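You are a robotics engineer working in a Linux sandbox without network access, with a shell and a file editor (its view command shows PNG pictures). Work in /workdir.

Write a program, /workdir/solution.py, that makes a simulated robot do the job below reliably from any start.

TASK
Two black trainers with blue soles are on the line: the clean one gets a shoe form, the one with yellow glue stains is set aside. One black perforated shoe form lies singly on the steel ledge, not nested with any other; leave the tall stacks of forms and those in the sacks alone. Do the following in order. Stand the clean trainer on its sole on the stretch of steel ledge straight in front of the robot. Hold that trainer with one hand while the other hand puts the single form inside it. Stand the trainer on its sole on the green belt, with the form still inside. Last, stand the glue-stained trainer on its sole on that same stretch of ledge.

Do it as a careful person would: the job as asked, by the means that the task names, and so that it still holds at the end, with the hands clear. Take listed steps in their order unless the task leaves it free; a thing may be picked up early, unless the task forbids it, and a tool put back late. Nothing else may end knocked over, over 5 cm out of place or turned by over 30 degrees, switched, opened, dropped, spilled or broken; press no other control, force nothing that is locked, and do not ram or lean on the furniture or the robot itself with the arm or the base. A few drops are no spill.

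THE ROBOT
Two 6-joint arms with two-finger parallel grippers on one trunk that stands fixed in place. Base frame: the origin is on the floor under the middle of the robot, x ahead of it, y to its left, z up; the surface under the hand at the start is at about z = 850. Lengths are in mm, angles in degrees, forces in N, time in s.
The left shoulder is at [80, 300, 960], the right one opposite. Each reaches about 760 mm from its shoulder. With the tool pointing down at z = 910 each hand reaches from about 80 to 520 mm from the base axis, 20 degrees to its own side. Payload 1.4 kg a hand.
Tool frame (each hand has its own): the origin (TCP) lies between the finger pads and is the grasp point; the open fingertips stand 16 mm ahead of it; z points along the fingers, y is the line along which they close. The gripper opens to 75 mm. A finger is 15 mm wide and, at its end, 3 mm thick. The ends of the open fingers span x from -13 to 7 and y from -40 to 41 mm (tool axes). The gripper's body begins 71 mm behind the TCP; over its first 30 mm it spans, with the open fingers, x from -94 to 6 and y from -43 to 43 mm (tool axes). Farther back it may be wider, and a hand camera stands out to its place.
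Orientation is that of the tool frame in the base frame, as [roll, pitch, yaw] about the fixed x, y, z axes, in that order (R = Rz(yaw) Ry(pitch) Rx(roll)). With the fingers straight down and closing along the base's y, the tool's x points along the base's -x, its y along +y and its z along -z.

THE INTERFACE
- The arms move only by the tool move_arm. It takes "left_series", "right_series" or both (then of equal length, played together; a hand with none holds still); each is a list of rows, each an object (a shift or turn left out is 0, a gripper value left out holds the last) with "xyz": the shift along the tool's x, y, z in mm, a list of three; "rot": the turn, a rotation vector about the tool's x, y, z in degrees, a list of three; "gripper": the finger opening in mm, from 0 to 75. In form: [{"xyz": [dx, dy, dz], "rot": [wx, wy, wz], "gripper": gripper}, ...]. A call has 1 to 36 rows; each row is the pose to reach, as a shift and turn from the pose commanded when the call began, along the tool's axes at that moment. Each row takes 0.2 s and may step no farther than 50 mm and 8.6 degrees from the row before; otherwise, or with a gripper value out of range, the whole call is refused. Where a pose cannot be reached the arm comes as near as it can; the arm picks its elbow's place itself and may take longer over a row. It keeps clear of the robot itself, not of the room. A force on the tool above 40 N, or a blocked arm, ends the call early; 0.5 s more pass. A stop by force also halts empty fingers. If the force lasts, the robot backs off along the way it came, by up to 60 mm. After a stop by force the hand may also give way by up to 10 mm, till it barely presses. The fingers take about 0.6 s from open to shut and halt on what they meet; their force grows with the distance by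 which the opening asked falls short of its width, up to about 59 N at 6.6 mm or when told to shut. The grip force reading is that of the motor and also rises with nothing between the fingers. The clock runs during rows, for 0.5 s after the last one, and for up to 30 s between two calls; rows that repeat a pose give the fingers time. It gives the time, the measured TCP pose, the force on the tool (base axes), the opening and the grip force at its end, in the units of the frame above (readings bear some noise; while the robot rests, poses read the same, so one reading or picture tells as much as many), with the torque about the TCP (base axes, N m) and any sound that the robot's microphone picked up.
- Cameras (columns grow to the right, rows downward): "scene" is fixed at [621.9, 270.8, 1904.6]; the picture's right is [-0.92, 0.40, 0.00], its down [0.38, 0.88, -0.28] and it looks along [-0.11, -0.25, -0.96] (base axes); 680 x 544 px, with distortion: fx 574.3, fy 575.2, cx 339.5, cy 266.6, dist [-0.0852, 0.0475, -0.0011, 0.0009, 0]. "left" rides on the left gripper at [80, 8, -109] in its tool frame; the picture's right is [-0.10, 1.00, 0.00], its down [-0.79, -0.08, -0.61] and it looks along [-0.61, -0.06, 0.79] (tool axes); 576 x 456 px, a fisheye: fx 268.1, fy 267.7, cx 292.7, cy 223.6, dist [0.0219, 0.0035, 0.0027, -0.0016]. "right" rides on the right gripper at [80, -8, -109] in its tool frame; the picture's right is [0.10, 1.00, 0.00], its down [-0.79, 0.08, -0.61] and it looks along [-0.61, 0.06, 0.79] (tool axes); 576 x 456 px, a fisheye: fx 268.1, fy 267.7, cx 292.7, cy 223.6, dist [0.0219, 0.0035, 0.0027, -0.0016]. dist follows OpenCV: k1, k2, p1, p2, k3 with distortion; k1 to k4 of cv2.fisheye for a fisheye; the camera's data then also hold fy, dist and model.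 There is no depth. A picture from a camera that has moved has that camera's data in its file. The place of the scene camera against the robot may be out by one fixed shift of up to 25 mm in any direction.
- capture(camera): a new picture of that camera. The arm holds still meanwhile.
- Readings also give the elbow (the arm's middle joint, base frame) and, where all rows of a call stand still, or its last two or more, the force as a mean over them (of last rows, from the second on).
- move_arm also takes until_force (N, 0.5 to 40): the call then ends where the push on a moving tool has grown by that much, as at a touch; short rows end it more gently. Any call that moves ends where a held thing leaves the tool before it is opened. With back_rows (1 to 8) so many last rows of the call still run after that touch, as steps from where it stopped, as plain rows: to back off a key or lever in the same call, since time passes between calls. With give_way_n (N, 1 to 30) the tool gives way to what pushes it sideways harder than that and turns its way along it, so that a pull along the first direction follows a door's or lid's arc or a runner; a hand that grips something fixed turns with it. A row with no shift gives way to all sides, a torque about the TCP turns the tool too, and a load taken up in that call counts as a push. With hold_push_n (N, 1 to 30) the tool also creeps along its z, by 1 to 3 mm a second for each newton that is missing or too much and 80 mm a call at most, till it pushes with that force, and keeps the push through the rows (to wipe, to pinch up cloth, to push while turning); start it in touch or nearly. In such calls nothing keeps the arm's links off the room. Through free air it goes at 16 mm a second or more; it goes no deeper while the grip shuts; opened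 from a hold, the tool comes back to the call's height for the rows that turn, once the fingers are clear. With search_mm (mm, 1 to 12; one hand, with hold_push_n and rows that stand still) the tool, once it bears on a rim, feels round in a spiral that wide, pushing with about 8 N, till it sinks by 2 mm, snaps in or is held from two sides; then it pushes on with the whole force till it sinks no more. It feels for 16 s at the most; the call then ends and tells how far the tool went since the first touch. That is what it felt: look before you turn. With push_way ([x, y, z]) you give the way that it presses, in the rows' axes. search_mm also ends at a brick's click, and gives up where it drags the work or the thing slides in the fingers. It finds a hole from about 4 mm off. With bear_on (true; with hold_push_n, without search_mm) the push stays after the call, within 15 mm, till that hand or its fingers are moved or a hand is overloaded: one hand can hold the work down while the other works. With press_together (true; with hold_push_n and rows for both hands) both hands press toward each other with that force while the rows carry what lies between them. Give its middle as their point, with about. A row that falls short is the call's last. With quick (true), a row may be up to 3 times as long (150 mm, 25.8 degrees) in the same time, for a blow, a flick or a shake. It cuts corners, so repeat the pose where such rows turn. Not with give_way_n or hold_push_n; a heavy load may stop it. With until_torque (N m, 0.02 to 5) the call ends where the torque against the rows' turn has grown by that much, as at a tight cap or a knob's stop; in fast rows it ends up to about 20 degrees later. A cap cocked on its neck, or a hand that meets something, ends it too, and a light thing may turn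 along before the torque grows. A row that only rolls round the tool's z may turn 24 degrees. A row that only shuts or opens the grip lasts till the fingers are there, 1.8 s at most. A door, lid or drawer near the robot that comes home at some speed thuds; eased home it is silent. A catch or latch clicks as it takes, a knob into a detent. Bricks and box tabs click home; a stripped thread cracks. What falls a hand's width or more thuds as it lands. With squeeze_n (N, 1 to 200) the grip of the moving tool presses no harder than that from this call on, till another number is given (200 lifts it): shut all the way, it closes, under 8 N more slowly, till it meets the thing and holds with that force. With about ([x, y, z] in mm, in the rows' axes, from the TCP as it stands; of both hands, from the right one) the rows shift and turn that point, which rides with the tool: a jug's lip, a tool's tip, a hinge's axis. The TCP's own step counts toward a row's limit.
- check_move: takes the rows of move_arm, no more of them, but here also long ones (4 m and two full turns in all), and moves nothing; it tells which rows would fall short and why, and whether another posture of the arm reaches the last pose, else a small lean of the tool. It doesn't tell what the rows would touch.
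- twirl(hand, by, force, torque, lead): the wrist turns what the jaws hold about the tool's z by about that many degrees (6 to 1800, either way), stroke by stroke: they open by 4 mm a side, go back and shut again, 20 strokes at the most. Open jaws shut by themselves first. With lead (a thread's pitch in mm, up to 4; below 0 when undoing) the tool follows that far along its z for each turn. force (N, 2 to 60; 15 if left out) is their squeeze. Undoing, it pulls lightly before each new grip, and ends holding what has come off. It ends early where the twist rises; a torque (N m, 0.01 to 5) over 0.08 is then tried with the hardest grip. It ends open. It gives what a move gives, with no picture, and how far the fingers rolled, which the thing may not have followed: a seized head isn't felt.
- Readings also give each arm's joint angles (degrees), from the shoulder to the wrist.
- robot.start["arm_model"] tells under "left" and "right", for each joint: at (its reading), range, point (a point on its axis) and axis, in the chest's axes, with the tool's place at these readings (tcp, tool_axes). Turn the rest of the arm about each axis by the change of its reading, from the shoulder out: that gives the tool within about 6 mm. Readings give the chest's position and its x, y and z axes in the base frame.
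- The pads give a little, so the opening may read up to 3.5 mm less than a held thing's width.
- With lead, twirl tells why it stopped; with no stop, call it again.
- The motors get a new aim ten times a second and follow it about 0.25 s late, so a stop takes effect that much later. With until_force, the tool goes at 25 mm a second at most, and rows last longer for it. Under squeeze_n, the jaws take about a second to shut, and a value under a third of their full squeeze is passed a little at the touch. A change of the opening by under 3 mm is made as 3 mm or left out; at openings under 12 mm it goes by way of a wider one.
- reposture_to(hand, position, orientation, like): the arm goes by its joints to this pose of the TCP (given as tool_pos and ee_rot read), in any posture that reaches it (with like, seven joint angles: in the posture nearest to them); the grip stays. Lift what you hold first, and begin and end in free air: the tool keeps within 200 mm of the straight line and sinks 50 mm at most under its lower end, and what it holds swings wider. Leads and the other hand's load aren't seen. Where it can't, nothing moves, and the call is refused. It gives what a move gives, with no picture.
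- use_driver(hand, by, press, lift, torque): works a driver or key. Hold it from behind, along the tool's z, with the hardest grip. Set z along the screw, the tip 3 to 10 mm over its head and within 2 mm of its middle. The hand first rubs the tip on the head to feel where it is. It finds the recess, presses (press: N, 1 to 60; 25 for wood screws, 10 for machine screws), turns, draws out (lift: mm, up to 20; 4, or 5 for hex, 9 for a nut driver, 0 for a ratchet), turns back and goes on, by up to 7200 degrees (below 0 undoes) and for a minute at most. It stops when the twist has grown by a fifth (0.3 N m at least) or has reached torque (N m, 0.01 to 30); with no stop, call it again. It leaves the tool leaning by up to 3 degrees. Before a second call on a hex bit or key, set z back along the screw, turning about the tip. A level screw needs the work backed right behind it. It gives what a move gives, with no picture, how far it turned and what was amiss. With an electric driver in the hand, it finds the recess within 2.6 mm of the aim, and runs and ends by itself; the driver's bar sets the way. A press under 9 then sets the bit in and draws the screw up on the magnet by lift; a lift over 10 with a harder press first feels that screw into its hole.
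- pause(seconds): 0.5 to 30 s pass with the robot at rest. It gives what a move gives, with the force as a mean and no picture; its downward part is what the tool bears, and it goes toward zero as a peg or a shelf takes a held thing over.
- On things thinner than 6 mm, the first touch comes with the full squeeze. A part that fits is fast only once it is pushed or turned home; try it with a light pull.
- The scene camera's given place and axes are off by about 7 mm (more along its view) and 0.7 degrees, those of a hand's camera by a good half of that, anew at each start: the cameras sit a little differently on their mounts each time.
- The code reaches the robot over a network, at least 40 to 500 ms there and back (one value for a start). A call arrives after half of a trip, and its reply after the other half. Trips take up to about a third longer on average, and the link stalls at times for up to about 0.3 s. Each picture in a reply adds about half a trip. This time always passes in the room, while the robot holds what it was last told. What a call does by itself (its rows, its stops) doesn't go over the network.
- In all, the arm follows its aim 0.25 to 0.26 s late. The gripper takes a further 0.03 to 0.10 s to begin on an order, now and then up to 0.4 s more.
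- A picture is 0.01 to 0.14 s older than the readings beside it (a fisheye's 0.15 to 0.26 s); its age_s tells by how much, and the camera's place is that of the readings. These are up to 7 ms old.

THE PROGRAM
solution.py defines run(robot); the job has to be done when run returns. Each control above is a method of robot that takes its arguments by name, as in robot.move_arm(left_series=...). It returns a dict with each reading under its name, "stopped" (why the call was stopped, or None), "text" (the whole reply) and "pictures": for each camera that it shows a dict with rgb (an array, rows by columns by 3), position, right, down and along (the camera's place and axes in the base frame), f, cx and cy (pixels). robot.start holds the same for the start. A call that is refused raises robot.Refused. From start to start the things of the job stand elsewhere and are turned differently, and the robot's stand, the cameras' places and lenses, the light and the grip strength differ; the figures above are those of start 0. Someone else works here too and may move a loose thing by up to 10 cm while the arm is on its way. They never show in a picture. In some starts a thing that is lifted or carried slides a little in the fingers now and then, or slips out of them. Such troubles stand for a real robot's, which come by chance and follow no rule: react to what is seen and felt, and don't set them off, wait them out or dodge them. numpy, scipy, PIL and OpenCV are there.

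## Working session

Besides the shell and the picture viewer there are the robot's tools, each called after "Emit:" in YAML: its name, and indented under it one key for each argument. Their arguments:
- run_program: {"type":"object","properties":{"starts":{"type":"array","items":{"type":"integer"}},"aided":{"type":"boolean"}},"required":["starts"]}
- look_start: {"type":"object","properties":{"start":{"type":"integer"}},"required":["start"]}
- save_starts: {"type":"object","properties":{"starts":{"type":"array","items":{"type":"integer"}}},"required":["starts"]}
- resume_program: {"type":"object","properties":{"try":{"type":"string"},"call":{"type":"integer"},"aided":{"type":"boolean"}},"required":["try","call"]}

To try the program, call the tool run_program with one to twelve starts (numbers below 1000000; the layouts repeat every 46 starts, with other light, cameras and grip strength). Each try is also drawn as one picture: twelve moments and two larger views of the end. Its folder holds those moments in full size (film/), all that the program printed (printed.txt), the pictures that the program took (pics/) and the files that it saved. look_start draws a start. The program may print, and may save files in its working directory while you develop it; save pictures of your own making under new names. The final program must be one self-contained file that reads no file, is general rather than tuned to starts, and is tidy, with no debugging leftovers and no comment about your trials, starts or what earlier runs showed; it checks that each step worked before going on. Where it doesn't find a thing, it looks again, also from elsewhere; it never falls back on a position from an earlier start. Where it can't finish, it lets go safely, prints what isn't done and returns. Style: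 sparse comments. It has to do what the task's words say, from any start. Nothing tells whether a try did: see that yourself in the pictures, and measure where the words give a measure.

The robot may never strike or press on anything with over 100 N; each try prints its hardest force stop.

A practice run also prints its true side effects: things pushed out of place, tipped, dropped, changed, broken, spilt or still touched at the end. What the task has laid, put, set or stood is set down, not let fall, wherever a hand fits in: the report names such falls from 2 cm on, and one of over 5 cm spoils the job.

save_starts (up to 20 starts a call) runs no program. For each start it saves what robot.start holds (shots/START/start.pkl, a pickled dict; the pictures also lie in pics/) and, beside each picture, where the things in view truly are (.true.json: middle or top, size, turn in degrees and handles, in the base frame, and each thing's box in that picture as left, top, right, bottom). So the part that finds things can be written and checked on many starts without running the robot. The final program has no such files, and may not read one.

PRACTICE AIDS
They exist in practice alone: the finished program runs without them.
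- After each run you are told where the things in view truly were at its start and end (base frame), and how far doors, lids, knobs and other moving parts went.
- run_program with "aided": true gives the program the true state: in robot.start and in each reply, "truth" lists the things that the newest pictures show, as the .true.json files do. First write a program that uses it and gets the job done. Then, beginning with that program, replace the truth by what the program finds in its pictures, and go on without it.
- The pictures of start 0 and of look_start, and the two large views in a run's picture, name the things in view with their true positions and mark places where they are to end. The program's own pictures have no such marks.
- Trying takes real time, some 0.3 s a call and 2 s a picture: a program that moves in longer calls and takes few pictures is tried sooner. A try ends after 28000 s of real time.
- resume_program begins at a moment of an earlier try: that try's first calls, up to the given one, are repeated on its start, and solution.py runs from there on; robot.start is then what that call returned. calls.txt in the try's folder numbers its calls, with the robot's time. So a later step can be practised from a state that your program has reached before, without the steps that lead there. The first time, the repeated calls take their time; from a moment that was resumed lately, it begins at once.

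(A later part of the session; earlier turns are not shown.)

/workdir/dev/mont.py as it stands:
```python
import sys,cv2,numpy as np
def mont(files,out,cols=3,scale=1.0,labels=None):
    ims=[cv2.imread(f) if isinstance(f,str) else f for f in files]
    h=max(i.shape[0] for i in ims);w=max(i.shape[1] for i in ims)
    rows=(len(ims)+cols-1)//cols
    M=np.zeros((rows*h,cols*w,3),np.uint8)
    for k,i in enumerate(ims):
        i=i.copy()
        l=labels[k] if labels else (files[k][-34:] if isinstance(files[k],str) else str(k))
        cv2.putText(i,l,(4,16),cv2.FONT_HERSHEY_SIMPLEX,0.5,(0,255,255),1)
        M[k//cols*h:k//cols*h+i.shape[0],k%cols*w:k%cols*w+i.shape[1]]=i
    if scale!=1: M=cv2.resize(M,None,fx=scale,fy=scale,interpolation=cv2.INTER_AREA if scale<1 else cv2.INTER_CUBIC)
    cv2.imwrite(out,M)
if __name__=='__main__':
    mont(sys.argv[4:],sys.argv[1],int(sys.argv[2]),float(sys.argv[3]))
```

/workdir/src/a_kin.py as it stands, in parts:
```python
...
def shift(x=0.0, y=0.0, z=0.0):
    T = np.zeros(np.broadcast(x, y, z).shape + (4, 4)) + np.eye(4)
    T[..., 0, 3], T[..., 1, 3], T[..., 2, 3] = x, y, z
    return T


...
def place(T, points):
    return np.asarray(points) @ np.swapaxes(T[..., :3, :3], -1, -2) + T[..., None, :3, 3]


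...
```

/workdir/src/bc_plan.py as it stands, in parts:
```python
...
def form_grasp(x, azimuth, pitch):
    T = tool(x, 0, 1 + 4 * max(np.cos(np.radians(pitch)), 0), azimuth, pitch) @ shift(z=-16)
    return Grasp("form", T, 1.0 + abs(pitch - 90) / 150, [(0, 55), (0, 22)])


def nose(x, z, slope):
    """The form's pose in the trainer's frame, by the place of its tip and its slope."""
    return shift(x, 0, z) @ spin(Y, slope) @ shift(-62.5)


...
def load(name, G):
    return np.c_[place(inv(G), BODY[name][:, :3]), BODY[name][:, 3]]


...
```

```bash
cd /workdir; cat src/c_arm.py src/d_job.py
```

```text
# ---------------------------------------------------------------- arms

HOME = np.array([0, -45, 125, 60, 0, 0.0])
NARROW = 20.0
NO_LOAD = np.zeros((0, 4))


class Arm:
    def __init__(self, cell, hand):
        self.cell, self.hand = cell, hand
        self.aim = self.at()
        side = SIDE[hand]
        right, along = np.array([-0.097 * side, 0.995, -0.001]), np.array([-0.609, -0.060 * side, 0.791])
        axes = Rot.from_matrix(np.c_[right, np.cross(along, right), along]).as_matrix()
        self.mount = self.given_mount = pose(axes, [80, 7.9 * side, -109.4])
        self.mount_share = 0.0
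        self.error = np.zeros(4)  # how the tool is really turned and raised against its readings
        self.load = NO_LOAD
        self.working = None  # the name of the thing that the fingers are at, and the grasp

    def calibrate(self, picture):
        """Finds where the hand's camera really sits from how it sees the open fingers."""
        sigma = [0.4, 0.4, 0.4, 3, 3, 4]
        view = Camera(picture), OPEN_FINGERS, lambda x: inv(self.given_mount @ nudge(x))
        x, (share,) = refine([view], slide(view, np.zeros(6), sigma, 18)[0], sigma, centre=np.zeros(6))
        if share > max(self.mount_share, 0.6):
            self.mount, self.mount_share = self.given_mount @ nudge(x), share

    def camera(self, calibrate=False):
        """A new picture with the tool's pose, and with the hand itself masked."""
        self.cell.reading = self.cell.robot.pause(seconds=0.5)
        picture = self.cell.robot.capture(camera=self.hand)["pictures"][self.hand]
        if calibrate:
            self.calibrate(picture)
        cam = Camera(picture)
        cam.tool = cam.T @ inv(self.given_mount)
        cam.T, cam.pivot = cam.tool @ self.mount, cam.tool[:3, 3]
        for points in finger_points(self.gap()):
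            hide(cam, place(inv(self.mount), points), 4)
        cam.blind[305:, 150:440] = 1
        return cam

    def at(self):
        read = self.cell.reading
        R = Rot.from_euler("xyz", read[self.hand + "_ee_rot"], degrees=True).as_matrix()
        return pose(R, read[self.hand + "_tool_pos"])

    def here(self):
        """The commanded orientation at the measured place."""
        return pose(self.aim[:3, :3], self.at()[:3, 3])

    def gap(self):
        return self.cell.reading[self.hand + "_finger_gap"]

    def other(self):
        return next(arm for arm in self.cell.arms.values() if arm is not self)

    def joints(self):
        return inverse(self.hand, self.aim)[0]

    def corrected(self, T):
        """What the readings have to show for the tool to be at T."""
        return pose(nudge([*-self.error[:3], 0, 0, 0])[:3, :3] @ T[:3, :3], T[:3, 3] - [0, 0, self.error[3]])

    def play(self, path, opening=None, **options):
        """Moves through the poses, or as near to them as the joints go."""
        grip = {} if opening is None else {"gripper": float(opening)}
        path = attainable(self.hand, np.array(path))
        for part in np.array_split(path, (len(path) - 1) // 36 + 1):
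            rows = [{"xyz": D[:3, 3].tolist(), "rot": turned(np.eye(4), D).tolist(), **grip}
                    for D in inv(self.aim) @ part]
            reply = self.cell.reading = self.cell.robot.move_arm(**{self.hand + "_series": rows}, **options)
            if reply["stopped"] or "out of reach" in reply["text"]:
                self.jump(attainable(self.hand, self.at()))
                raise Setback(f"the {self.hand} arm stopped: {reply['stopped'] or 'out of reach'}")
            self.aim = part[-1]

    def line(self, T, step=20.0, opening=None):
        self.play(straight(self.aim, T, step), opening)

    def grip(self, opening, squeeze=200):
        self.play([self.aim], opening, squeeze_n=squeeze)

    def jump(self, T):
        """A short move by the joints, after which the commanded pose is exactly known."""
        turn = Rot.from_matrix(T[:3, :3]).as_euler("xyz", degrees=True)
        self.aim = self.at()
        self.cell.reading = self.cell.robot.reposture_to(
            hand=self.hand, position=T[:3, 3].tolist(), orientation=turn.tolist())
        self.aim = self.at() if self.cell.reading["stopped"] else T

    def sweep(self, corners, opening=None, step=30):
        self.play(rows_along(np.array([self.joints(), *corners]), lambda q: forward(self.hand, q)[0], step), opening)

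    def goto(self, T, opening=None, skip=()):
        """Moves through free air to T with the fingers near together, and opens them there."""
        if not len(self.load) and self.gap() > 45:
            self.grip(NARROW)
        other, gap = self.other(), self.gap()
        beside = balls(other.hand, other.joints(), other.gap(), other.load)

        def room(q):
            own = centres, radii = balls(self.hand, q, gap, self.load)
            above = (centres[..., 2] - TABLE - radii).min(-1)
            return np.minimum.reduce([self.cell.world.room(own, skip), between(own, beside), above + 10])

        low, scale = np.maximum(LOW + 4, [-100, -60, 20, -90, -90, -120]), np.array([7, 6, 5, 3.5, 2.5, 1.5])
        for margin in 32, 18, 8:
            corners = route(self.joints(), inverse(self.hand, T)[0], room, low, HIGH - 4, scale, margin)
            if corners:
                break
        else:
            raise Setback(f"no free way for the {self.hand} arm")
        self.sweep(corners[1:], step=24 if len(self.load) else 32)
        if opening:
            self.grip(opening)

    def lead(self, most):
        return np.clip(self.aim[:3, 3] - self.at()[:3, 3], [-12, -12, -most], [12, 12, 40])

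    def reach(self, T, step=12.0, tolerance=2.0, tries=3, axes=(1, 1, 1), most=12):
        """Leads the soft joints on until the readings show the tool at T. Returns what is left of the way."""
        for _ in range(tries):
            lead = self.lead(most)
            self.line(shift(*lead) @ T, step)
            miss = T[:3, 3] - self.at()[:3, 3]
            if np.linalg.norm(miss * axes) < tolerance:
                break
            T = shift(*np.where(axes, 0, -miss)) @ T
        return miss

    def follow(self, path):
        """Moves through the poses, making up for the arm's sag on the way."""
        for part in np.array_split(np.array(path), (len(path) - 1) // 9 + 1):
            lead = self.lead(5) * [0, 0, 1]
            way = [self.aim, *(shift(*lead) @ part)]
            self.play(np.concatenate([straight(a, b, 45) for a, b in zip(way, way[1:])]))


# ---------------------------------------------------------------- the job

class Cell:
    def __init__(self, robot):
        self.robot, self.reading = robot, robot.start
        self.arms = {hand: Arm(self, hand) for hand in SIDE}
        self.world, self.scene_error = None, np.zeros(6)

    def scene(self):
        cam = Camera(self.robot.capture(camera="scene")["pictures"]["scene"])
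        cam.T = cam.moved(self.scene_error)
        return cam

    def find(self, cams, known, names):
        """Looks for the named things with one camera after the other."""
        found, trainers = {}, []
        for cam in cams:
            for score, T in find_trainers(cam, [known[k] for k in known if k != "form"]):
                if score > 0.75 and len(trainers) < 2 and all(apart(T, other)[0] > 85 for other, _ in trainers):
                    trainers.append((T, yellow_share(cam, T)))
            if "form" in names and "form" not in found:
                found.update(("form", T) for score, T in find_forms(cam, [T for T, _ in trainers])[:1] if score > 1.32)
            if len(trainers) == 2:
                def fit(order):
                    moved = sum(apart(known[k], T)[0] for k, (T, _) in zip(MESH, order) if k in known)
                    return 100 * (order[1][1] - order[0][1]) - moved / 200
                found.update((k, T) for k, (T, _) in zip(MESH, max(trainers, trainers[::-1], key=fit)))
            if len(found) == len(names):
                return found
        raise Setback("did not find: " + ", ".join(k for k in names if k not in found))

    def survey(self):
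        """Looks over the workplace with all three cameras and builds the world from it."""
        for arm in self.arms.values():
            if arm.hand in self.robot.start["pictures"] and arm.gap() > 74:
                arm.calibrate(self.robot.start["pictures"][arm.hand])
            arm.grip(NARROW)
            q = arm.joints()
            arm.jump(forward(arm.hand, q + [0, -12, 8, 0, 0, 0])[0])
            arm.sweep([[q[0], -35, 110, 62, 0, 0], [-20 * SIDE[arm.hand], -30, 88, 82, 0, 0]])
            arm.grip(75)
        hands = [arm.camera(calibrate=True) for arm in self.arms.values()]
        for arm in self.arms.values():
            arm.sweep([HOME], NARROW)
        scene = self.scene()
        things = self.find([scene, *hands], {}, MESH)
        things, self.scene_error, hands = align(scene, hands, things)
        ledge = find_ledge(scene)
        self.world = World(things, ledge, find_stacks([scene, *hands], ledge))

    def home(self):
        for arm in self.arms.values():
            if np.abs(arm.joints() - HOME).max() > 2:
                arm.goto(forward(arm.hand, HOME)[0])

    def review(self):
        self.home()
        self.world.things = self.find([self.scene()], self.world.things, list(self.world.things))

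    def look(self, arm, name, radius=24, held=None):
        """Finds the thing anew with the hand's camera, and with it the error of the arm's readings."""
        cam, S = arm.camera(), self.world.things[name]
        if held is not None:
            hide(cam, place(inv(held @ arm.mount), FORM.points[::5]), 5)
        model = lambda x: inv(cam.moved([*x[:3], 0, 0, x[3]])) @ shift(x[4], x[5]) @ S @ spin(Z, x[6])
        view, x = (cam, MESH[name], model), np.r_[arm.error, 0, 0, 0]
        sigma = np.array([3, 3, 3, 6, 12, 12, 2.5]) * (1 if radius > 30 else 0.5)
        starts = [x, slide(view, x, sigma, radius)[0], slide(view, x, sigma * [4, 4, 4, 1, 1, 1, 1], radius)[0]]
        x, (share,) = max((refine([view], start, sigma, centre=x) for start in starts), key=lambda fit: fit[1][0])
        self.seen = cam, model(x), share, x
        if share < (0.6 if name == "form" else 0.35):
            raise Setback(f"the {name} is not where it was")
        arm.error = x[:4]
        self.world.things[name] = shift(x[4], x[5]) @ S @ spin(Z, x[6])

    def take(self, arm, name, grasp):
        things = self.world.things
        arm.error = np.zeros(4)
        arm.goto(things[name] @ grasp.poses[0], grasp.opening)
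        self.look(arm, name, 48)
        arm.working = name, grasp
        for _ in range(2):
            arm.reach(arm.corrected(things[name] @ grasp.poses[1]), tolerance=3)
            self.look(arm, name)
            if apart(arm.corrected(things[name] @ grasp.poses[1]), arm.at())[0] < 6:
                break
        for _ in range(2):
            T = arm.corrected(things[name] @ grasp.T)
            if grasp.kind == "form":
                arm.reach(shift(z=-3) @ T, 8, axes=(1, 1, 0), tries=2)
            else:
                arm.reach(T, 8)
            self.look(arm, name)
            if apart(arm.corrected(things[name] @ grasp.T), arm.at())[0] < 4.5:
                break
        arm.grip(0, grasp.squeeze)
        arm.grip(0, grasp.squeeze)
        self.check_hold(arm)

    def check_hold(self, arm):
        name, grasp = arm.working
        if not grasp.gaps[0] < arm.gap() < grasp.gaps[1]:
            raise Setback(f"the {arm.hand} hand has no hold on the {name}")

    def let_go(self, arm):
        _, grasp = arm.working
        arm.grip(grasp.opening)
        S = arm.here() @ inv(grasp.T)
        arm.reach(S @ grasp.poses[1], 10, 6, 2)
        arm.reach(S @ grasp.poses[0], 16, tries=1)
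        arm.working, arm.load = None, NO_LOAD

    def move(self, name, hand, grasp, goal):
        """Carries or drags a thing to the goal, lets go of it and looks where it stands."""
        arm, world = self.arms[hand], self.world
        self.take(arm, name, grasp)
        start, taken = world.things[name], arm.here()
        G = inv(start) @ taken
        path = world.way(hand, name, G, start, goal, (grasp.lift * grasp.carries, grasp.lift))
        if not path:
            raise Setback(f"no free way for the {name}")
        try:
            if grasp.carries:
                arm.reach(shift(z=grasp.lift) @ taken, 12, 7, axes=(0, 0, 1))
                self.check_hold(arm)
            arm.follow(path)
            self.check_hold(arm)
            arm.reach(path[-1], tolerance=5, tries=2)
        finally:
            P = arm.here() @ inv(G)
            world.things[name] = stand(*P[:2, 3], heading(P))
            arm.reach(shift(z=-2) @ world.things[name] @ G, 8, 3, axes=(0, 0, 1), most=6)
        self.let_go(arm)
        self.review()

    def put_in(self, hand, fill, hold):
        arm, things = self.arms[hand], self.world.things
        holder = arm.other()
        self.take(holder, "clean", hold)
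        self.take(arm, "form", fill)
        H = inv(things["form"]) @ arm.here()
        arm.reach(shift(z=40) @ arm.here(), 12, tries=1)
        self.check_hold(arm)
        H = self.in_hand(arm, fill.T)
        arm.load = load("form", H)
        arm.error = np.zeros(4)
        arm.goto(things["clean"] @ nose(10, 125, 40) @ H, skip=["form"])
        self.look(arm, "clean", 48, H)
        for i, step in enumerate(INSERTION):
            arm.reach(arm.corrected(things["clean"] @ step @ H), 8, 2.5, 3 if i < 3 else 2, most=8)
            self.check_hold(arm)
            if i < 2:
                self.look(arm, "clean", held=H)
            self.dev(f"step {i}", arm)
        arm.grip(75)
        self.dev("open", arm)
        arm.reach(shift(z=25) @ arm.here() @ shift(z=-30), tries=1)
        self.dev("back", arm)
        arm.working, arm.load = None, NO_LOAD
        del things["form"]
        self.let_go(holder)
        self.review()

    def in_hand(self, arm, H):
        """The tool's pose in the frame of the form that it holds."""
        sigma = [2, 6, 4, 6, 1.5, 5]
        view = arm.camera(), FORM, lambda x: inv(H @ arm.mount) @ nudge(x)
        x, (share,) = refine([view], slide(view, np.zeros(6), sigma, 30)[0], sigma, centre=np.zeros(6))
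        self.seen = view[0], view[2](x), share, x
        if share < 0.6:
            raise Setback("the form does not sit well in the hand")
        return inv(nudge(x)) @ H

    def fill_clean(self):
        for _ in range(10):
            name, plan = self.world.staging()
            if name is None:
                return self.put_in(*plan)
            self.move(name, *plan)
        raise Setback("could not bring the trainer and the form together")

    def clean_to_belt(self):
        for _ in range(5):
            if self.world.on_belt("clean", self.world.things["clean"]) > 5:
                return
            self.move("clean", *self.world.to_belt())
        raise Setback("the trainer is not on the belt")

    def stained_to_ledge(self):
        for _ in range(6):
            if self.world.on_ledge("stained", self.world.things["stained"]) > 0:
                return
            self.move("stained", *self.world.to_ledge())
        raise Setback("the stained trainer is not on the ledge")

    def recover(self):
        for arm in self.arms.values():
            if arm.working:
                self.let_go(arm)
        if self.world:
            self.review()


def run(robot):
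    cell = Cell(robot)
    steps = [(cell.survey, "find the trainers and the form"),
             (cell.fill_clean, "stand the clean trainer on the ledge and put the form in"),
             (cell.clean_to_belt, "stand the clean trainer on the belt"),
             (cell.stained_to_ledge, "stand the stained trainer on the ledge")]
    done, setbacks, shaken = 0, 0, False
    while done < len(steps) and setbacks < 4:
        try:
            if shaken:
                cell.recover()
                shaken = False
            steps[done][0]()
            done += 1
        except (Setback, robot.Refused) as trouble:
            print("Setback:", trouble)
            setbacks, shaken = setbacks + 1, True
    for _, words in steps[done:]:
        print("Not done:", words)
```

```bash
cd /workdir; ls runs | tail -5; cut -c1-200 runs/019_start42/log.txt | sed 's/\. / /g; s/  */ /g' | sed -n '1,140p'; cat dev/showlog.py; cat dev/env.py; cat dev/sub.py
```

```text
017_start62
018_start1
018_start17
018_start42
019_start42
 0 0 TRUE clean 752 -28 903 h171 t0 z848 | form 384 -12 869 h52 t0 z850 | stained 686 -197 903 h5 t0 z848
 29 15 survey ledge 435.0 -405.0 255.0 [430.0, -50.0] [100 80 89 100 93 98 100 98 95] [np.float64(0.75), np.float64(0.95)]
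 29 15 world form 389,-15,51 | clean 758,-33,171 | stained 691,-202,4
 29 15 MOVE form right form0/80 375,-165,105 2.7
 43 19 look#3 form 1.00 [-3.7 2 0.3 -0.3 -9.5 3.1 -0.3] tcp [-11.2 -11.4 75 ] lead [-1 3 -3.]
 49 24 look#4 form 0.93 [-4.1 2.3 0.2 -0.8 0.3 2 0.1] tcp [-15.6 -0.2 39.1] lead [-0 2 8.]
 54 28 look#5 form 0.85 [-4.5 2.1 0.3 -0.5 0.8 1.5 -0.1] tcp [-16 0.6 22.3] lead [-1 1 1.]
 58 31 look#6 form 0.80 [-4.6 1.9 0.4 -0.7 1 -0.5 -0.1] tcp [-12.9 1.6 18.9] lead [-1 1 -4.]
 62 33 taken r lead [-1 1 -4.] F [-1 -0 2.] gap 68.4
 69 37 followed r lead [-1 -2 2.] F [ 6 4 -0.] gap 68.4
 69 38 TRUE form 375 -165 895 h103 t2 z875
 73 41 letgo r lead [-1 -1 -5.] F [0 1 2.] gap 68.4
 86 48 TRUE form 372 -168 869 h103 t0 z850
 86 48 world form 377,-171,103 | clean 758,-33,171 | stained 691,-202,4
 86 48 MOVE form right form180/80 455,-315,165 1.5
 98 52 look#9 form 0.98 [-0.2 0 0.4 1.3 -2.5 5 -0.3] tcp [-13.6 0.8 76.3] lead [ 1 1 -3.]
 105 57 look#10 form 1.00 [ 0.5 0.2 0.2 0.9 -0.9 1 0.1] tcp [-8 1.8 36 ] lead [1 2 2.]
 110 61 TRUE form 370 -168 872 h103 t5 z850
 110 61 look#11 form 1.00 [ 0.1 3.5 0.6 -1.4 -1.5 -1.3 -0.3] tcp [-5.5 -4.2 22 ] lead [-4 -0 -8.]
 114 64 TRUE form 368 -171 869 h99 t0 z850
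 114 64 look#12 form 0.97 [-0.1 2.1 2.3 1.2 -2.5 -3.3 -1.2] tcp [-3.5 -1.5 19.8] lead [ -2 -1 -11.]
 117 66 taken r lead [ -0 -0 -10.] F [1 0 7.] gap 68.4
 125 70 followed r lead [-0 0 -1.] F [-5 0 -1.] gap 68.4
 125 71 TRUE form 454 -313 891 h163 t1 z871
 130 74 letgo r lead [-1 1 -8.] F [ 4 -1 4.] gap 68.4
 141 81 TRUE form 455 -313 869 h163 t0 z850
 141 81 world form 459,-317,162 | clean 758,-34,172 | stained 691,-202,4
 141 81 MOVE clean right dial-175/16 555,-75,-150 3.9
 154 85 TRUE c.dial 0 | c.ngue -19.7 | s.ngue -21.4
 154 85 look#15 clean 0.59 [-2.5 2.2 -0.7 -0.5 -3.4 3.9 0.2] tcp [108 10.2 113.9] lead [ 0 2 -2.]
 159 89 TRUE s.dial 0
 159 89 look#16 clean 0.59 [-0.2 3.2 -0.8 -4.2 0.9 7.2 -0.3] tcp [68.9 8.5 99.5] lead [ 3 -2 -6.]
 164 93 look#17 clean 0.56 [ 0.4 3.1 -1.5 -3.8 -2.7 5 0.2] tcp [ 66.1 3.7 106.1] lead [ 0 1 -7.]
 169 97 TRUE clean 752 -27 903 h171 t0 z848
 169 97 look#18 clean 0.51 [-0.4 2.2 -0.2 -4.6 1.5 -5.9 -0.7] tcp [56.9 -4.4 84.4] lead [ 1 1 -10.]
 174 101 look#19 clean 0.47 [-1 2.3 -0.2 -5.1 0.1 -2.1 0.1] tcp [54.7 -2.4 82.9] lead [ 1 -3 -8.]
 178 103 taken r lead [-0 0 -9.] F [-3 -2 -0.] gap 23.7
 185 106 followed r lead [-3 -1 4.] F [ 5 2 -2.] gap 23.7
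 185 107 TRUE clean 558 -77 905 h-152 t0 z849
 189 110 letgo r lead [-1 0 2.] F [2 2 2.] gap 23.7
 198 115 TRUE clean 553 -79 905 h-152 t0 z850
 198 115 world form 459,-317,162 | clean 559,-83,-151 | stained 691,-202,4
 198 115 MOVE clean right wall180/53 415,-105,-75 1.6
 210 119 look#22 clean 0.73 [-2.3 0.3 0.8 -4.4 -7.1 7.2 -0.3] tcp [-24.7 -26 119.8] lead [ 2 2 -5.]
 214 122 look#23 clean 0.64 [-2.2 0.3 1 -5 -0.9 0.7 -0.1] tcp [-46.4 -35.6 101.1] lead [ 1 3 -6.]
 221 127 look#24 clean 0.64 [-2.3 0.9 0.9 -5.8 0.4 0.6 0 ] tcp [-44.9 -36.9 62.2] lead [ 0 4 12.]
 225 129 taken r lead [ 1 2 11.] F [ 1 0 -1.] gap 4.5
 233 133 followed r lead [ 3 0 11.] F [ 1 1 -2.] gap 4.5
 233 134 TRUE clean 411 -107 942 h-77 t0 z887
 238 137 letgo r lead [4 3 1.] F [-0 0 -1.] gap 4.5
 249 143 TRUE clean 414 -109 905 h-77 t0 z850
 249 143 world form 459,-317,162 | clean 419,-113,-76 | stained 691,-202,4
 249 143 FILL right form180/90 tab0/24
 262 147 look#27 clean 0.74 [ 1.2 1.2 0.5 -18.3 -9.3 -2.2 0.9] tcp [-172.9 14.7 100.2] lead [-2 -1 -3.]
 268 152 look#28 clean 0.87 [ 0.6 0.9 0.6 -20.3 -0.5 0.1 -0 ] tcp [-152.5 0.2 104.5] lead [ 1 -2 7.]
 273 156 look#29 clean 0.77 [ 0.9 0.5 0.8 -18.9 -0.4 -2.2 -0.1] tcp [-133.1 1 102.8] lead [ 3 -2 1.]
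 277 158 taken l lead [ 4 -1 1.] F [-2 1 -0.] gap 13.8
 284 162 look#30 form 1.00 [ 0.1 0.8 0.6 0.8 -4 3.8 -0.4] tcp [-22.9 -0.5 75.3] lead [ 1 -3 -3.]
 291 167 look#31 form 1.00 [ 0.3 1.5 0.6 0.3 -0.4 1.5 0 ] tcp [-18.4 1.9 36.1] lead [2 1 7.]
 296 171 look#32 form 1.00 [ 0.3 1.5 0.6 0.8 0.9 -0.1 0 ] tcp [-17.8 0.7 17.3] lead [0 2 4.]
 299 173 taken r lead [1 2 4.] F [-1 -0 0.] gap 66.6
 303 176 TRUE form 454 -313 905 h163 t0 z885
 303 176 look#33 form 1.00 [-0.4 0.9 -0.2 -2.4 -0 -0.5] tcp [-17.9 -0.2 17.3] lead [2 0 9.]
 317 180 TRUE form in -13 -5 178 h-75 t38 z974
 317 180 look#34 clean 0.69 [-2.1 -0.6 1.2 -1.9 3.4 7.1 -1 ] tcp [-32.1 -5.1 186.1] lead [-2 2 2.]
 324 185 TRUE form in -58 -2 171 h-77 t52 z960
 324 185 look#35 clean 0.75 [-1.3 -0.9 1.3 -2.5 0.6 -0.6 -0.1] tcp [-75.2 -1.3 183.7] lead [-3 1 8.]
 324 185 step 0 r lead [-3 1 8.] F [-0 -1 -3.] gap 66.6
 331 190 TRUE form in -59 -3 120 h-78 t51 z909
 331 190 look#37 clean 0.64 [-1.4 -1.1 1 -3.9 0.7 0.2 0.1] tcp [-76 -2.2 131 ] lead [-1 -1 2.]
 331 190 step 1 r lead [-1 -1 2.] F [3 1 1.] gap 66.6
 335 193 step 2 r lead [ 1 -1 -6.] F [-0 0 1.] gap 66.6
 335 194 TRUE form in -53 -1 97 h-77 t48 z888 | c.ngue -24
 339 196 step 3 r lead [ 1 -2 -2.] F [-5 -1 -2.] gap 66.6
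 339 197 TRUE form in -41 -2 89 h-76 t50 z879 | c.ngue -46.2
 342 199 step 4 r lead [ 3 -3 -1.] F [-6 -2 -3.] gap 66.3
 342 200 TRUE form in -34 -1 109 h-76 t65 z894 | c.ngue -30.8
 345 201 step 5 r lead [ 3 -4 -1.] F [-6 0 -3.] gap 66.3
 345 202 TRUE clean 414 -110 905 h-77 t0 z850 | form in -25 -0 110 h-76 t75 z895
 349 204 step 6 r lead [ 1 -11 -15.] F [4 3 6.] gap 66.3
 349 205 TRUE form in -16 1 87 h-76 t71 z872 | c.ngue -57.5
 352 207 step 7 r lead [ 6 -21 -23.] F [-5 2 5.] gap 66.3
 352 208 TRUE form in -9 0 87 h-75 t75 z871 | c.ngue -59.7
 354 209 open r lead [ -0 -8 -10.] F [-2 1 2.] gap 75.0
 354 210 TRUE form in -51 3 81 h-57 t50 z866 | c.ngue -33.4
 357 211 back r lead [ 1 -2 -3.] F [-6 -1 -3.] gap 75.0
 357 212 letgo l lead [ 4 -1 1.] F [-2 0 0.] gap 13.8
 374 220 world clean 419,-114,-76 | stained 691,-202,4
 374 220 MOVE clean left wall0/45 715,105,-30 3.5
 386 224 TRUE clean 417 -143 905 h-77 t0 z850 | form in -49 3 80 h-64 t47 z867 | c.ngue -38.7
 386 224 SETBACK the clean is not where it was
 386 224 look#48 clean 0.20 [ 2.8 0.5 1.2 -10.6 -10.9 -4.7 -0.1] tcp [-77.9 -22.3 118.4] lead [ -3 -1 -10.]
 386 224 taken l lead [ -3 -1 -10.] F [-0 1 1.] gap 33.9
 392 226 TRUE clean 411 -138 905 h-81 t0 z850 | form in -49 4 81 h-67 t48 z867
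 392 226 world clean 416,-142,-81 | stained 691,-202,4
 392 226 MOVE clean left wall0/45 715,105,-30 3.5
 402 230 TRUE clean 411 -144 905 h-81 t0 z850 | form in -47 3 81 h-67 t49 z868 | c.ngue -35.2
 402 230 look#50 clean 0.83 [ 3.9 0.3 -0.2 -14.4 -10 -15.8 1.2] tcp [-96.3 -17.7 113.2] lead [-4 -7 -8.]
 409 235 TRUE clean 412 -154 905 h-80 t0 z850 | form in -33 -0 87 h-76 t71 z868
 409 235 look#51 clean 0.70 [ 4 0.4 -0.7 -16.2 1.4 -8.3 0.6] tcp [-58.2 -36.4 95.5] lead [0 3 1.]
 414 239 look#52 clean 0.72 [ 4.3 0.7 -1.2 -16.7 -2.1 -1.3 0.5] tcp [-55 -33.9 100 ] lead [ 1 -3 -2.]
 420 244 TRUE form in -26 1 86 h-72 t80 z868
 420 244 look#53 clean 0.66 [ 4.7 0.6 -1.1 -18.1 -0.2 1 -0.1] tcp [-49.8 -37.3 58 ] lead [ 1 -1 5.]
 426 249 TRUE form in -26 -0 86 h-72 t80 z868
 426 249 look#54 clean 0.75 [ 3.1 0.2 -0.5 -16.1 0.9 -0.4 -0.4] tcp [-51.1 -37.8 65.5] lead [ 1 -2 10.]
 430 251 taken l lead [ 2 -1 9.] F [ 2 -2 -0.] gap 4.8
 442 257 followed l lead [11 1 16.] F [-15 4 -7.] gap 4.8
 442 258 TRUE clean 699 107 931 h-29 t5 z864 | form in -9 0 80 h-30 t129 z883 | c.ngue -44.1
 449 263 letgo l lead [6 1 8.] F [ 7 -3 1.] gap 4.8
 463 269 TRUE clean 269 233 896 h-19 t32 z775 | form in -99 -10 120 h-8 t19 z854 | c.ngue -9.5
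 463 269 SETBACK did not find: clean, stained
 463 269 world clean 710,108,-30 | stained 691,-202,4
 463 270 SETBACK did not find: clean, stained
 463 270 world clean 710,108,-30 | stained 691,-202,4
 463 271 SETBACK did not find: clean, stained
 463 271 world clean 710,108,-30 | stained 691,-202,4
exec(open('/workdir/dev/env.py').read())
L=pickle.load(open(sys.argv[1]+'/log.pkl','rb'))
idx=eval(sys.argv[2]) if len(sys.argv)>2 else range(len(L))
cols=int(sys.argv[3]) if len(sys.argv)>3 else 3
sc=float(sys.argv[4]) if len(sys.argv)>4 else 1
ims=[];lab=[]
for i in idx:
    tag,c,r=L[i];cam=Camera(r['pictures'][c]);items=[]
    if 'fit' in r and len(sys.argv)<6:
        k,T,cam.blind=r['fit'];items=[(MESH[k],T)]
    im=overlay(cam,items,1,g=0.55);ims.append(im[:330,40:540] if c!='scene' else cv2.resize(im,(500,330)));lab.append(f'{i} {c} {tag}')
mont(ims,'/workdir/view/a.png',cols,sc,lab)
import sys,pickle,json,glob,os
sys.path.insert(0,'/workdir/dev')
exec(''.join(open(f).read() for f in sorted(glob.glob('/workdir/src/*.py'))))
from mont import mont
from cam import start,truth
np.set_printoptions(precision=1,suppress=True,linewidth=170)
def overlay(cam,items,s=2,crop=None,g=0.6):
    im=cv2.resize((255*(cam.rgb[...,::-1]/255.)**g).astype(np.uint8),None,fx=s,fy=s,interpolation=cv2.INTER_CUBIC)
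    pts=[]
    for mesh,T in items:
        e,n,cue,sg,l=mesh.outline(cam,T);uv=(cam.pixels(place(T,mesh.points))+0.5)*s-0.5;pts.append(uv)
        for (a,b),c in zip(mesh.edges[e],cue): cv2.line(im,tuple(np.int32(uv[a]*16)),tuple(np.int32(uv[b]*16)),{1:(0,0,255),2:(0,255,255),3:(255,0,255)}[c],1,cv2.LINE_AA,4)
    if crop:
        uv=np.concatenate(pts);c=(np.clip(uv.min(0),0,2000)+np.minimum(uv.max(0),im.shape[1::-1]))/2;im=cv2.getRectSubPix(im,crop,tuple(map(float,c)))
    return im
def rp(r,h): return pose(Rot.from_euler("xyz", r[h + "_ee_rot"], degrees=True).as_matrix(), r[h + "_tool_pos"])
STARTS=[s for s in range(60) if os.path.exists(f'/workdir/shots/{s}/start.pkl')]
def sub(f,*pairs):
    f='/workdir/'+f;s=open(f).read()
    for a,b in zip(pairs[::2],pairs[1::2]):
        assert a in s,a
        s=s.replace(a,b)
    open(f,'w').write(s)
```

```bash
cd /workdir; python dev/showlog.py runs/019_start42 "[22,23,34,35,37,38,39,40,41]" 3 1 x; python - <<'E'
import pickle
L=pickle.load(open('/workdir/runs/019_start42/log.pkl','rb'))
for i in (15,34,39):
    for x in L[i][2]['truth']:
        if 'tongue' in x['name'] or x['name']=='trainer' : print(i,x)
E
```

```text
15 {'name': 'trainer', 'centre': [752.0, -28.0, 903.0], 'size': [96.0, 261.0, 111.0], 'yaw': 81.0, 'tilt': 0, 'foot_top_z': [848.0, 959.0]}
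15 {'name': 'shoe tongue', 'centre': [748.0, -27.0, 916.0], 'handles': [[774.0, -31.0, 912.0]], 'moves': 'turns', 'axis': [-0.15, -0.99, 0.0], 'pivot': [726.0, -23.0, 922.0], 'now': -19.7, 'shut_open': [-62.0, 60.0]}
15 {'name': 'shoe tongue', 'centre': [690.0, -196.0, 915.0], 'handles': [[665.0, -198.0, 911.0]], 'moves': 'turns', 'axis': [-0.08, 1.0, 0.0], 'pivot': [712.0, -194.0, 922.0], 'now': -21.4, 'shut_open': [-62.0, 60.0]}
34 {'name': 'trainer', 'centre': [414.0, -109.0, 905.0], 'size': [96.0, 261.0, 111.0], 'yaw': -167.0, 'tilt': 0, 'foot_top_z': [850.0, 961.0]}
34 {'name': 'shoe tongue', 'centre': [415.0, -113.0, 918.0], 'handles': [[408.0, -88.0, 915.0]], 'moves': 'turns', 'axis': [0.97, 0.23, 0.0], 'pivot': [420.0, -135.0, 925.0], 'now': -18.6, 'shut_open': [-62.0, 60.0]}
39 {'name': 'trainer', 'centre': [414.0, -109.0, 905.0], 'size': [96.0, 261.0, 111.0], 'yaw': -167.0, 'tilt': 0, 'foot_top_z': [850.0, 961.0]}
39 {'name': 'shoe tongue', 'centre': [415.0, -113.0, 916.0], 'handles': [[409.0, -89.0, 911.0]], 'moves': 'turns', 'axis': [0.97, 0.23, 0.0], 'pivot': [420.0, -135.0, 925.0], 'now': -24.0, 'shut_open': [-62.0, 60.0]}
```

View /workdir/view/a.png

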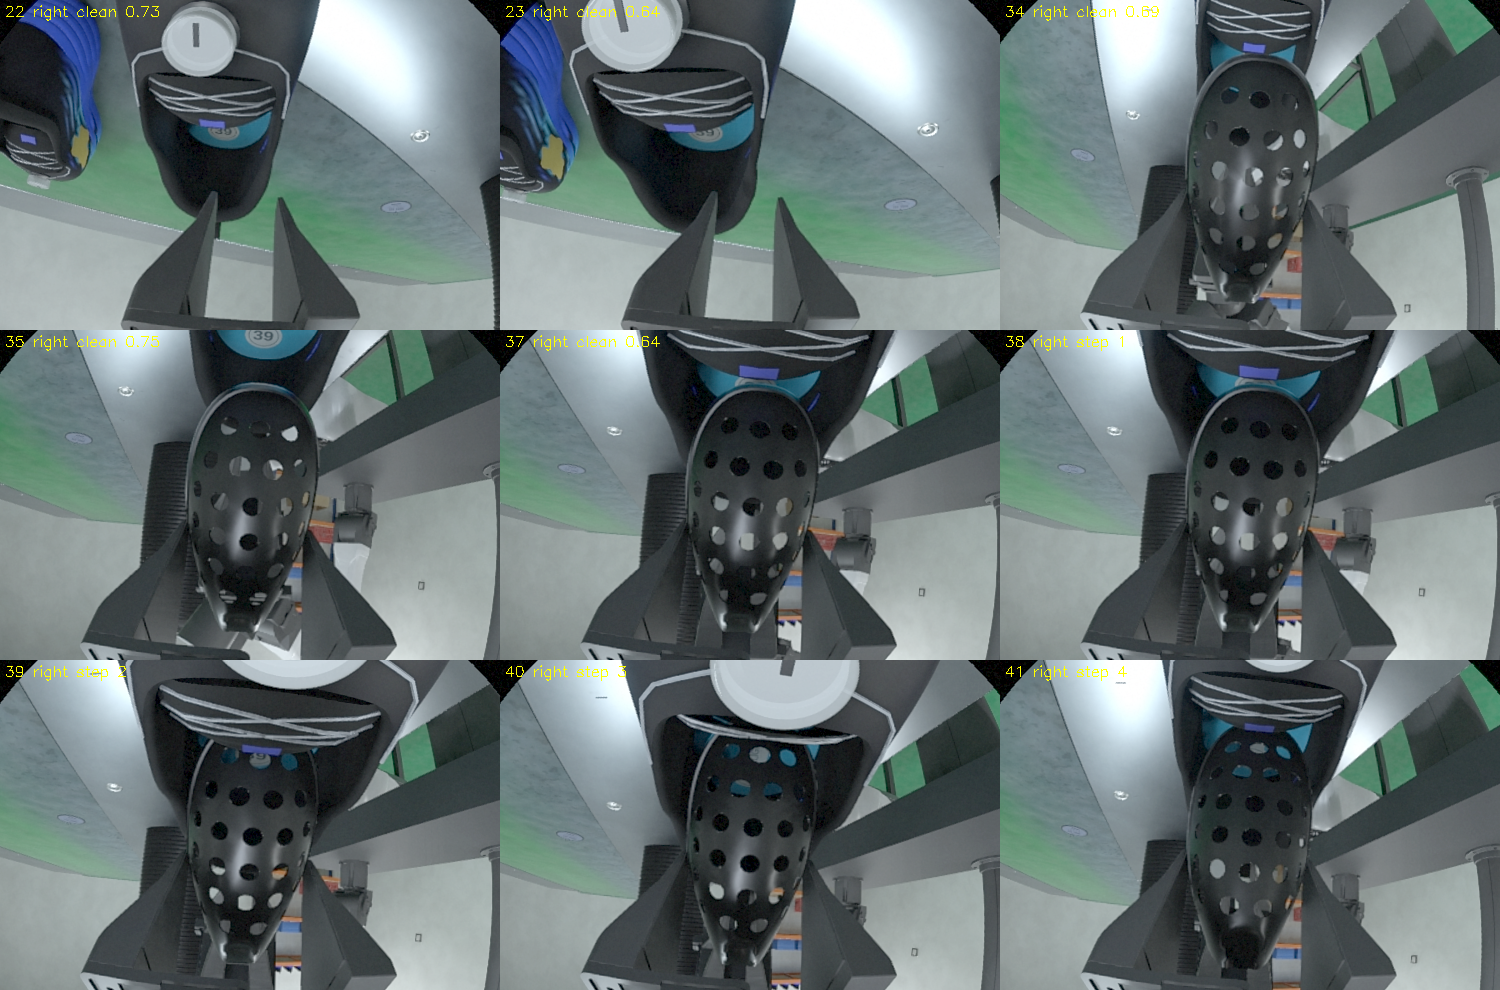

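```bash
cd /workdir; cat > dev/t_ins.py <<'E'
exec(open('/workdir/dev/env.py').read())
xs=np.array([-62.3, -50.0, -32.0, -12.0, 10.0, 32.0, 48.0, 58.0, 62.5]);hs=np.array([37.5, 39.5, 38.3, 34.6, 28.3, 19.2, 9.8, 6.3, 3.3])
xf=np.linspace(62.5,-62.3,500);hf=CubicSpline(xs,hs)(xf)
piv=np.array([26,74.]);R=57
def info(n,z,s,gx=-20,gp=90):
    T=nose(n,z,s);P=place(T,np.c_[xf,0*xf,hf])[:,[0,2]];d=P-piv;r=np.hypot(*d.T);a=np.degrees(np.arctan2(d[:,1],-d[:,0]))
    m=(r<R)&(d[:,0]<0)
    tip=place(T,[(gx,0,1)])[0];cam=(T@form_grasp(gx,180,gp).T@shift(80,0,-109))[:3,3]
    heel=z+(n+96)*np.tan(np.radians(s))
    out=f'{n:4.0f} {z:3.0f} {s:3.0f} finger z {tip[2]:3.0f} heel {heel:3.0f} cam {cam[0]:3.0f},{cam[2]:3.0f} pivot gap {r.min():3.0f}'
    if m.any():
        i=np.flatnonzero(m)[np.argmax(a[m])];t=P[min(i+2,499)]-P[max(i-2,0)];nrm=np.degrees(np.arctan2(-t[0],t[1]))
        out+=f' theta {a[i]:4.0f} r {r[i]:3.0f} s {62.5-xf[i]:3.0f} margin {nrm+a[i]:3.0f}'
    return out
for p in eval(sys.argv[1]): print(info(*p))
E
python dev/t_ins.py "[(-30,25,47),(-22,26,47),(-20,30,45),(-20,46,38),(-17,62,32),(-10,74,30),(-4,76,30),(0,66,32),(6,58,34),(15,48,37),(24,38,39),(32,30,41),(38,27,41),(38,24,42),(44,24,42),(44,24,37,-30)]"
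```

```text
 -30  25  47 finger z  86 heel  96 cam  60,113 pivot gap  64
 -22  26  47 finger z  87 heel 105 cam  68,114 pivot gap  56 theta   -6 r  57 s  37 margin  13
 -20  30  45 finger z  89 heel 106 cam  67,121 pivot gap  55 theta    0 r  57 s  39 margin  22
 -20  46  38 finger z  98 heel 105 cam  56,147 pivot gap  50 theta    2 r  57 s  27 margin  22
 -17  62  32 finger z 107 heel 111 cam  48,170 pivot gap  42 theta   14 r  57 s  24 margin  39
 -10  74  30 finger z 116 heel 124 cam  51,184 pivot gap  34 theta   28 r  57 s  26 margin  55
  -4  76  30 finger z 118 heel 129 cam  57,186 pivot gap  29 theta   35 r  57 s  30 margin  64
   0  66  32 finger z 111 heel 126 cam  65,174 pivot gap  25 theta   35 r  57 s  39 margin  70
   6  58  34 finger z 105 heel 127 cam  74,164 pivot gap  22 theta   37 r  57 s  49 margin  75
  15  48  37 finger z  98 heel 132 cam  89,150 pivot gap  19 theta   41 r  57 s  64 margin  78
  24  38  39 finger z  91 heel 135 cam 101,137 pivot gap  13 theta   45 r  57 s  78 margin  84
  32  30  41 finger z  85 heel 141 cam 113,127 pivot gap   8 theta   49 r  57 s  90 margin  89
  38  27  41 finger z  82 heel 143 cam 119,124 pivot gap   3 theta   53 r  41 s  80 margin  90
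  38  24  42 finger z  80 heel 145 cam 120,119 pivot gap   4 theta   52 r  44 s  85 margin  90
  44  24  42 finger z  80 heel 150 cam 126,119 pivot gap   1 theta   88 r   3 s  49 margin 117
  44  24  37 finger z  80 heel 129 cam 110,132 pivot gap   3 theta   48 r  40 s  83 margin  90
```

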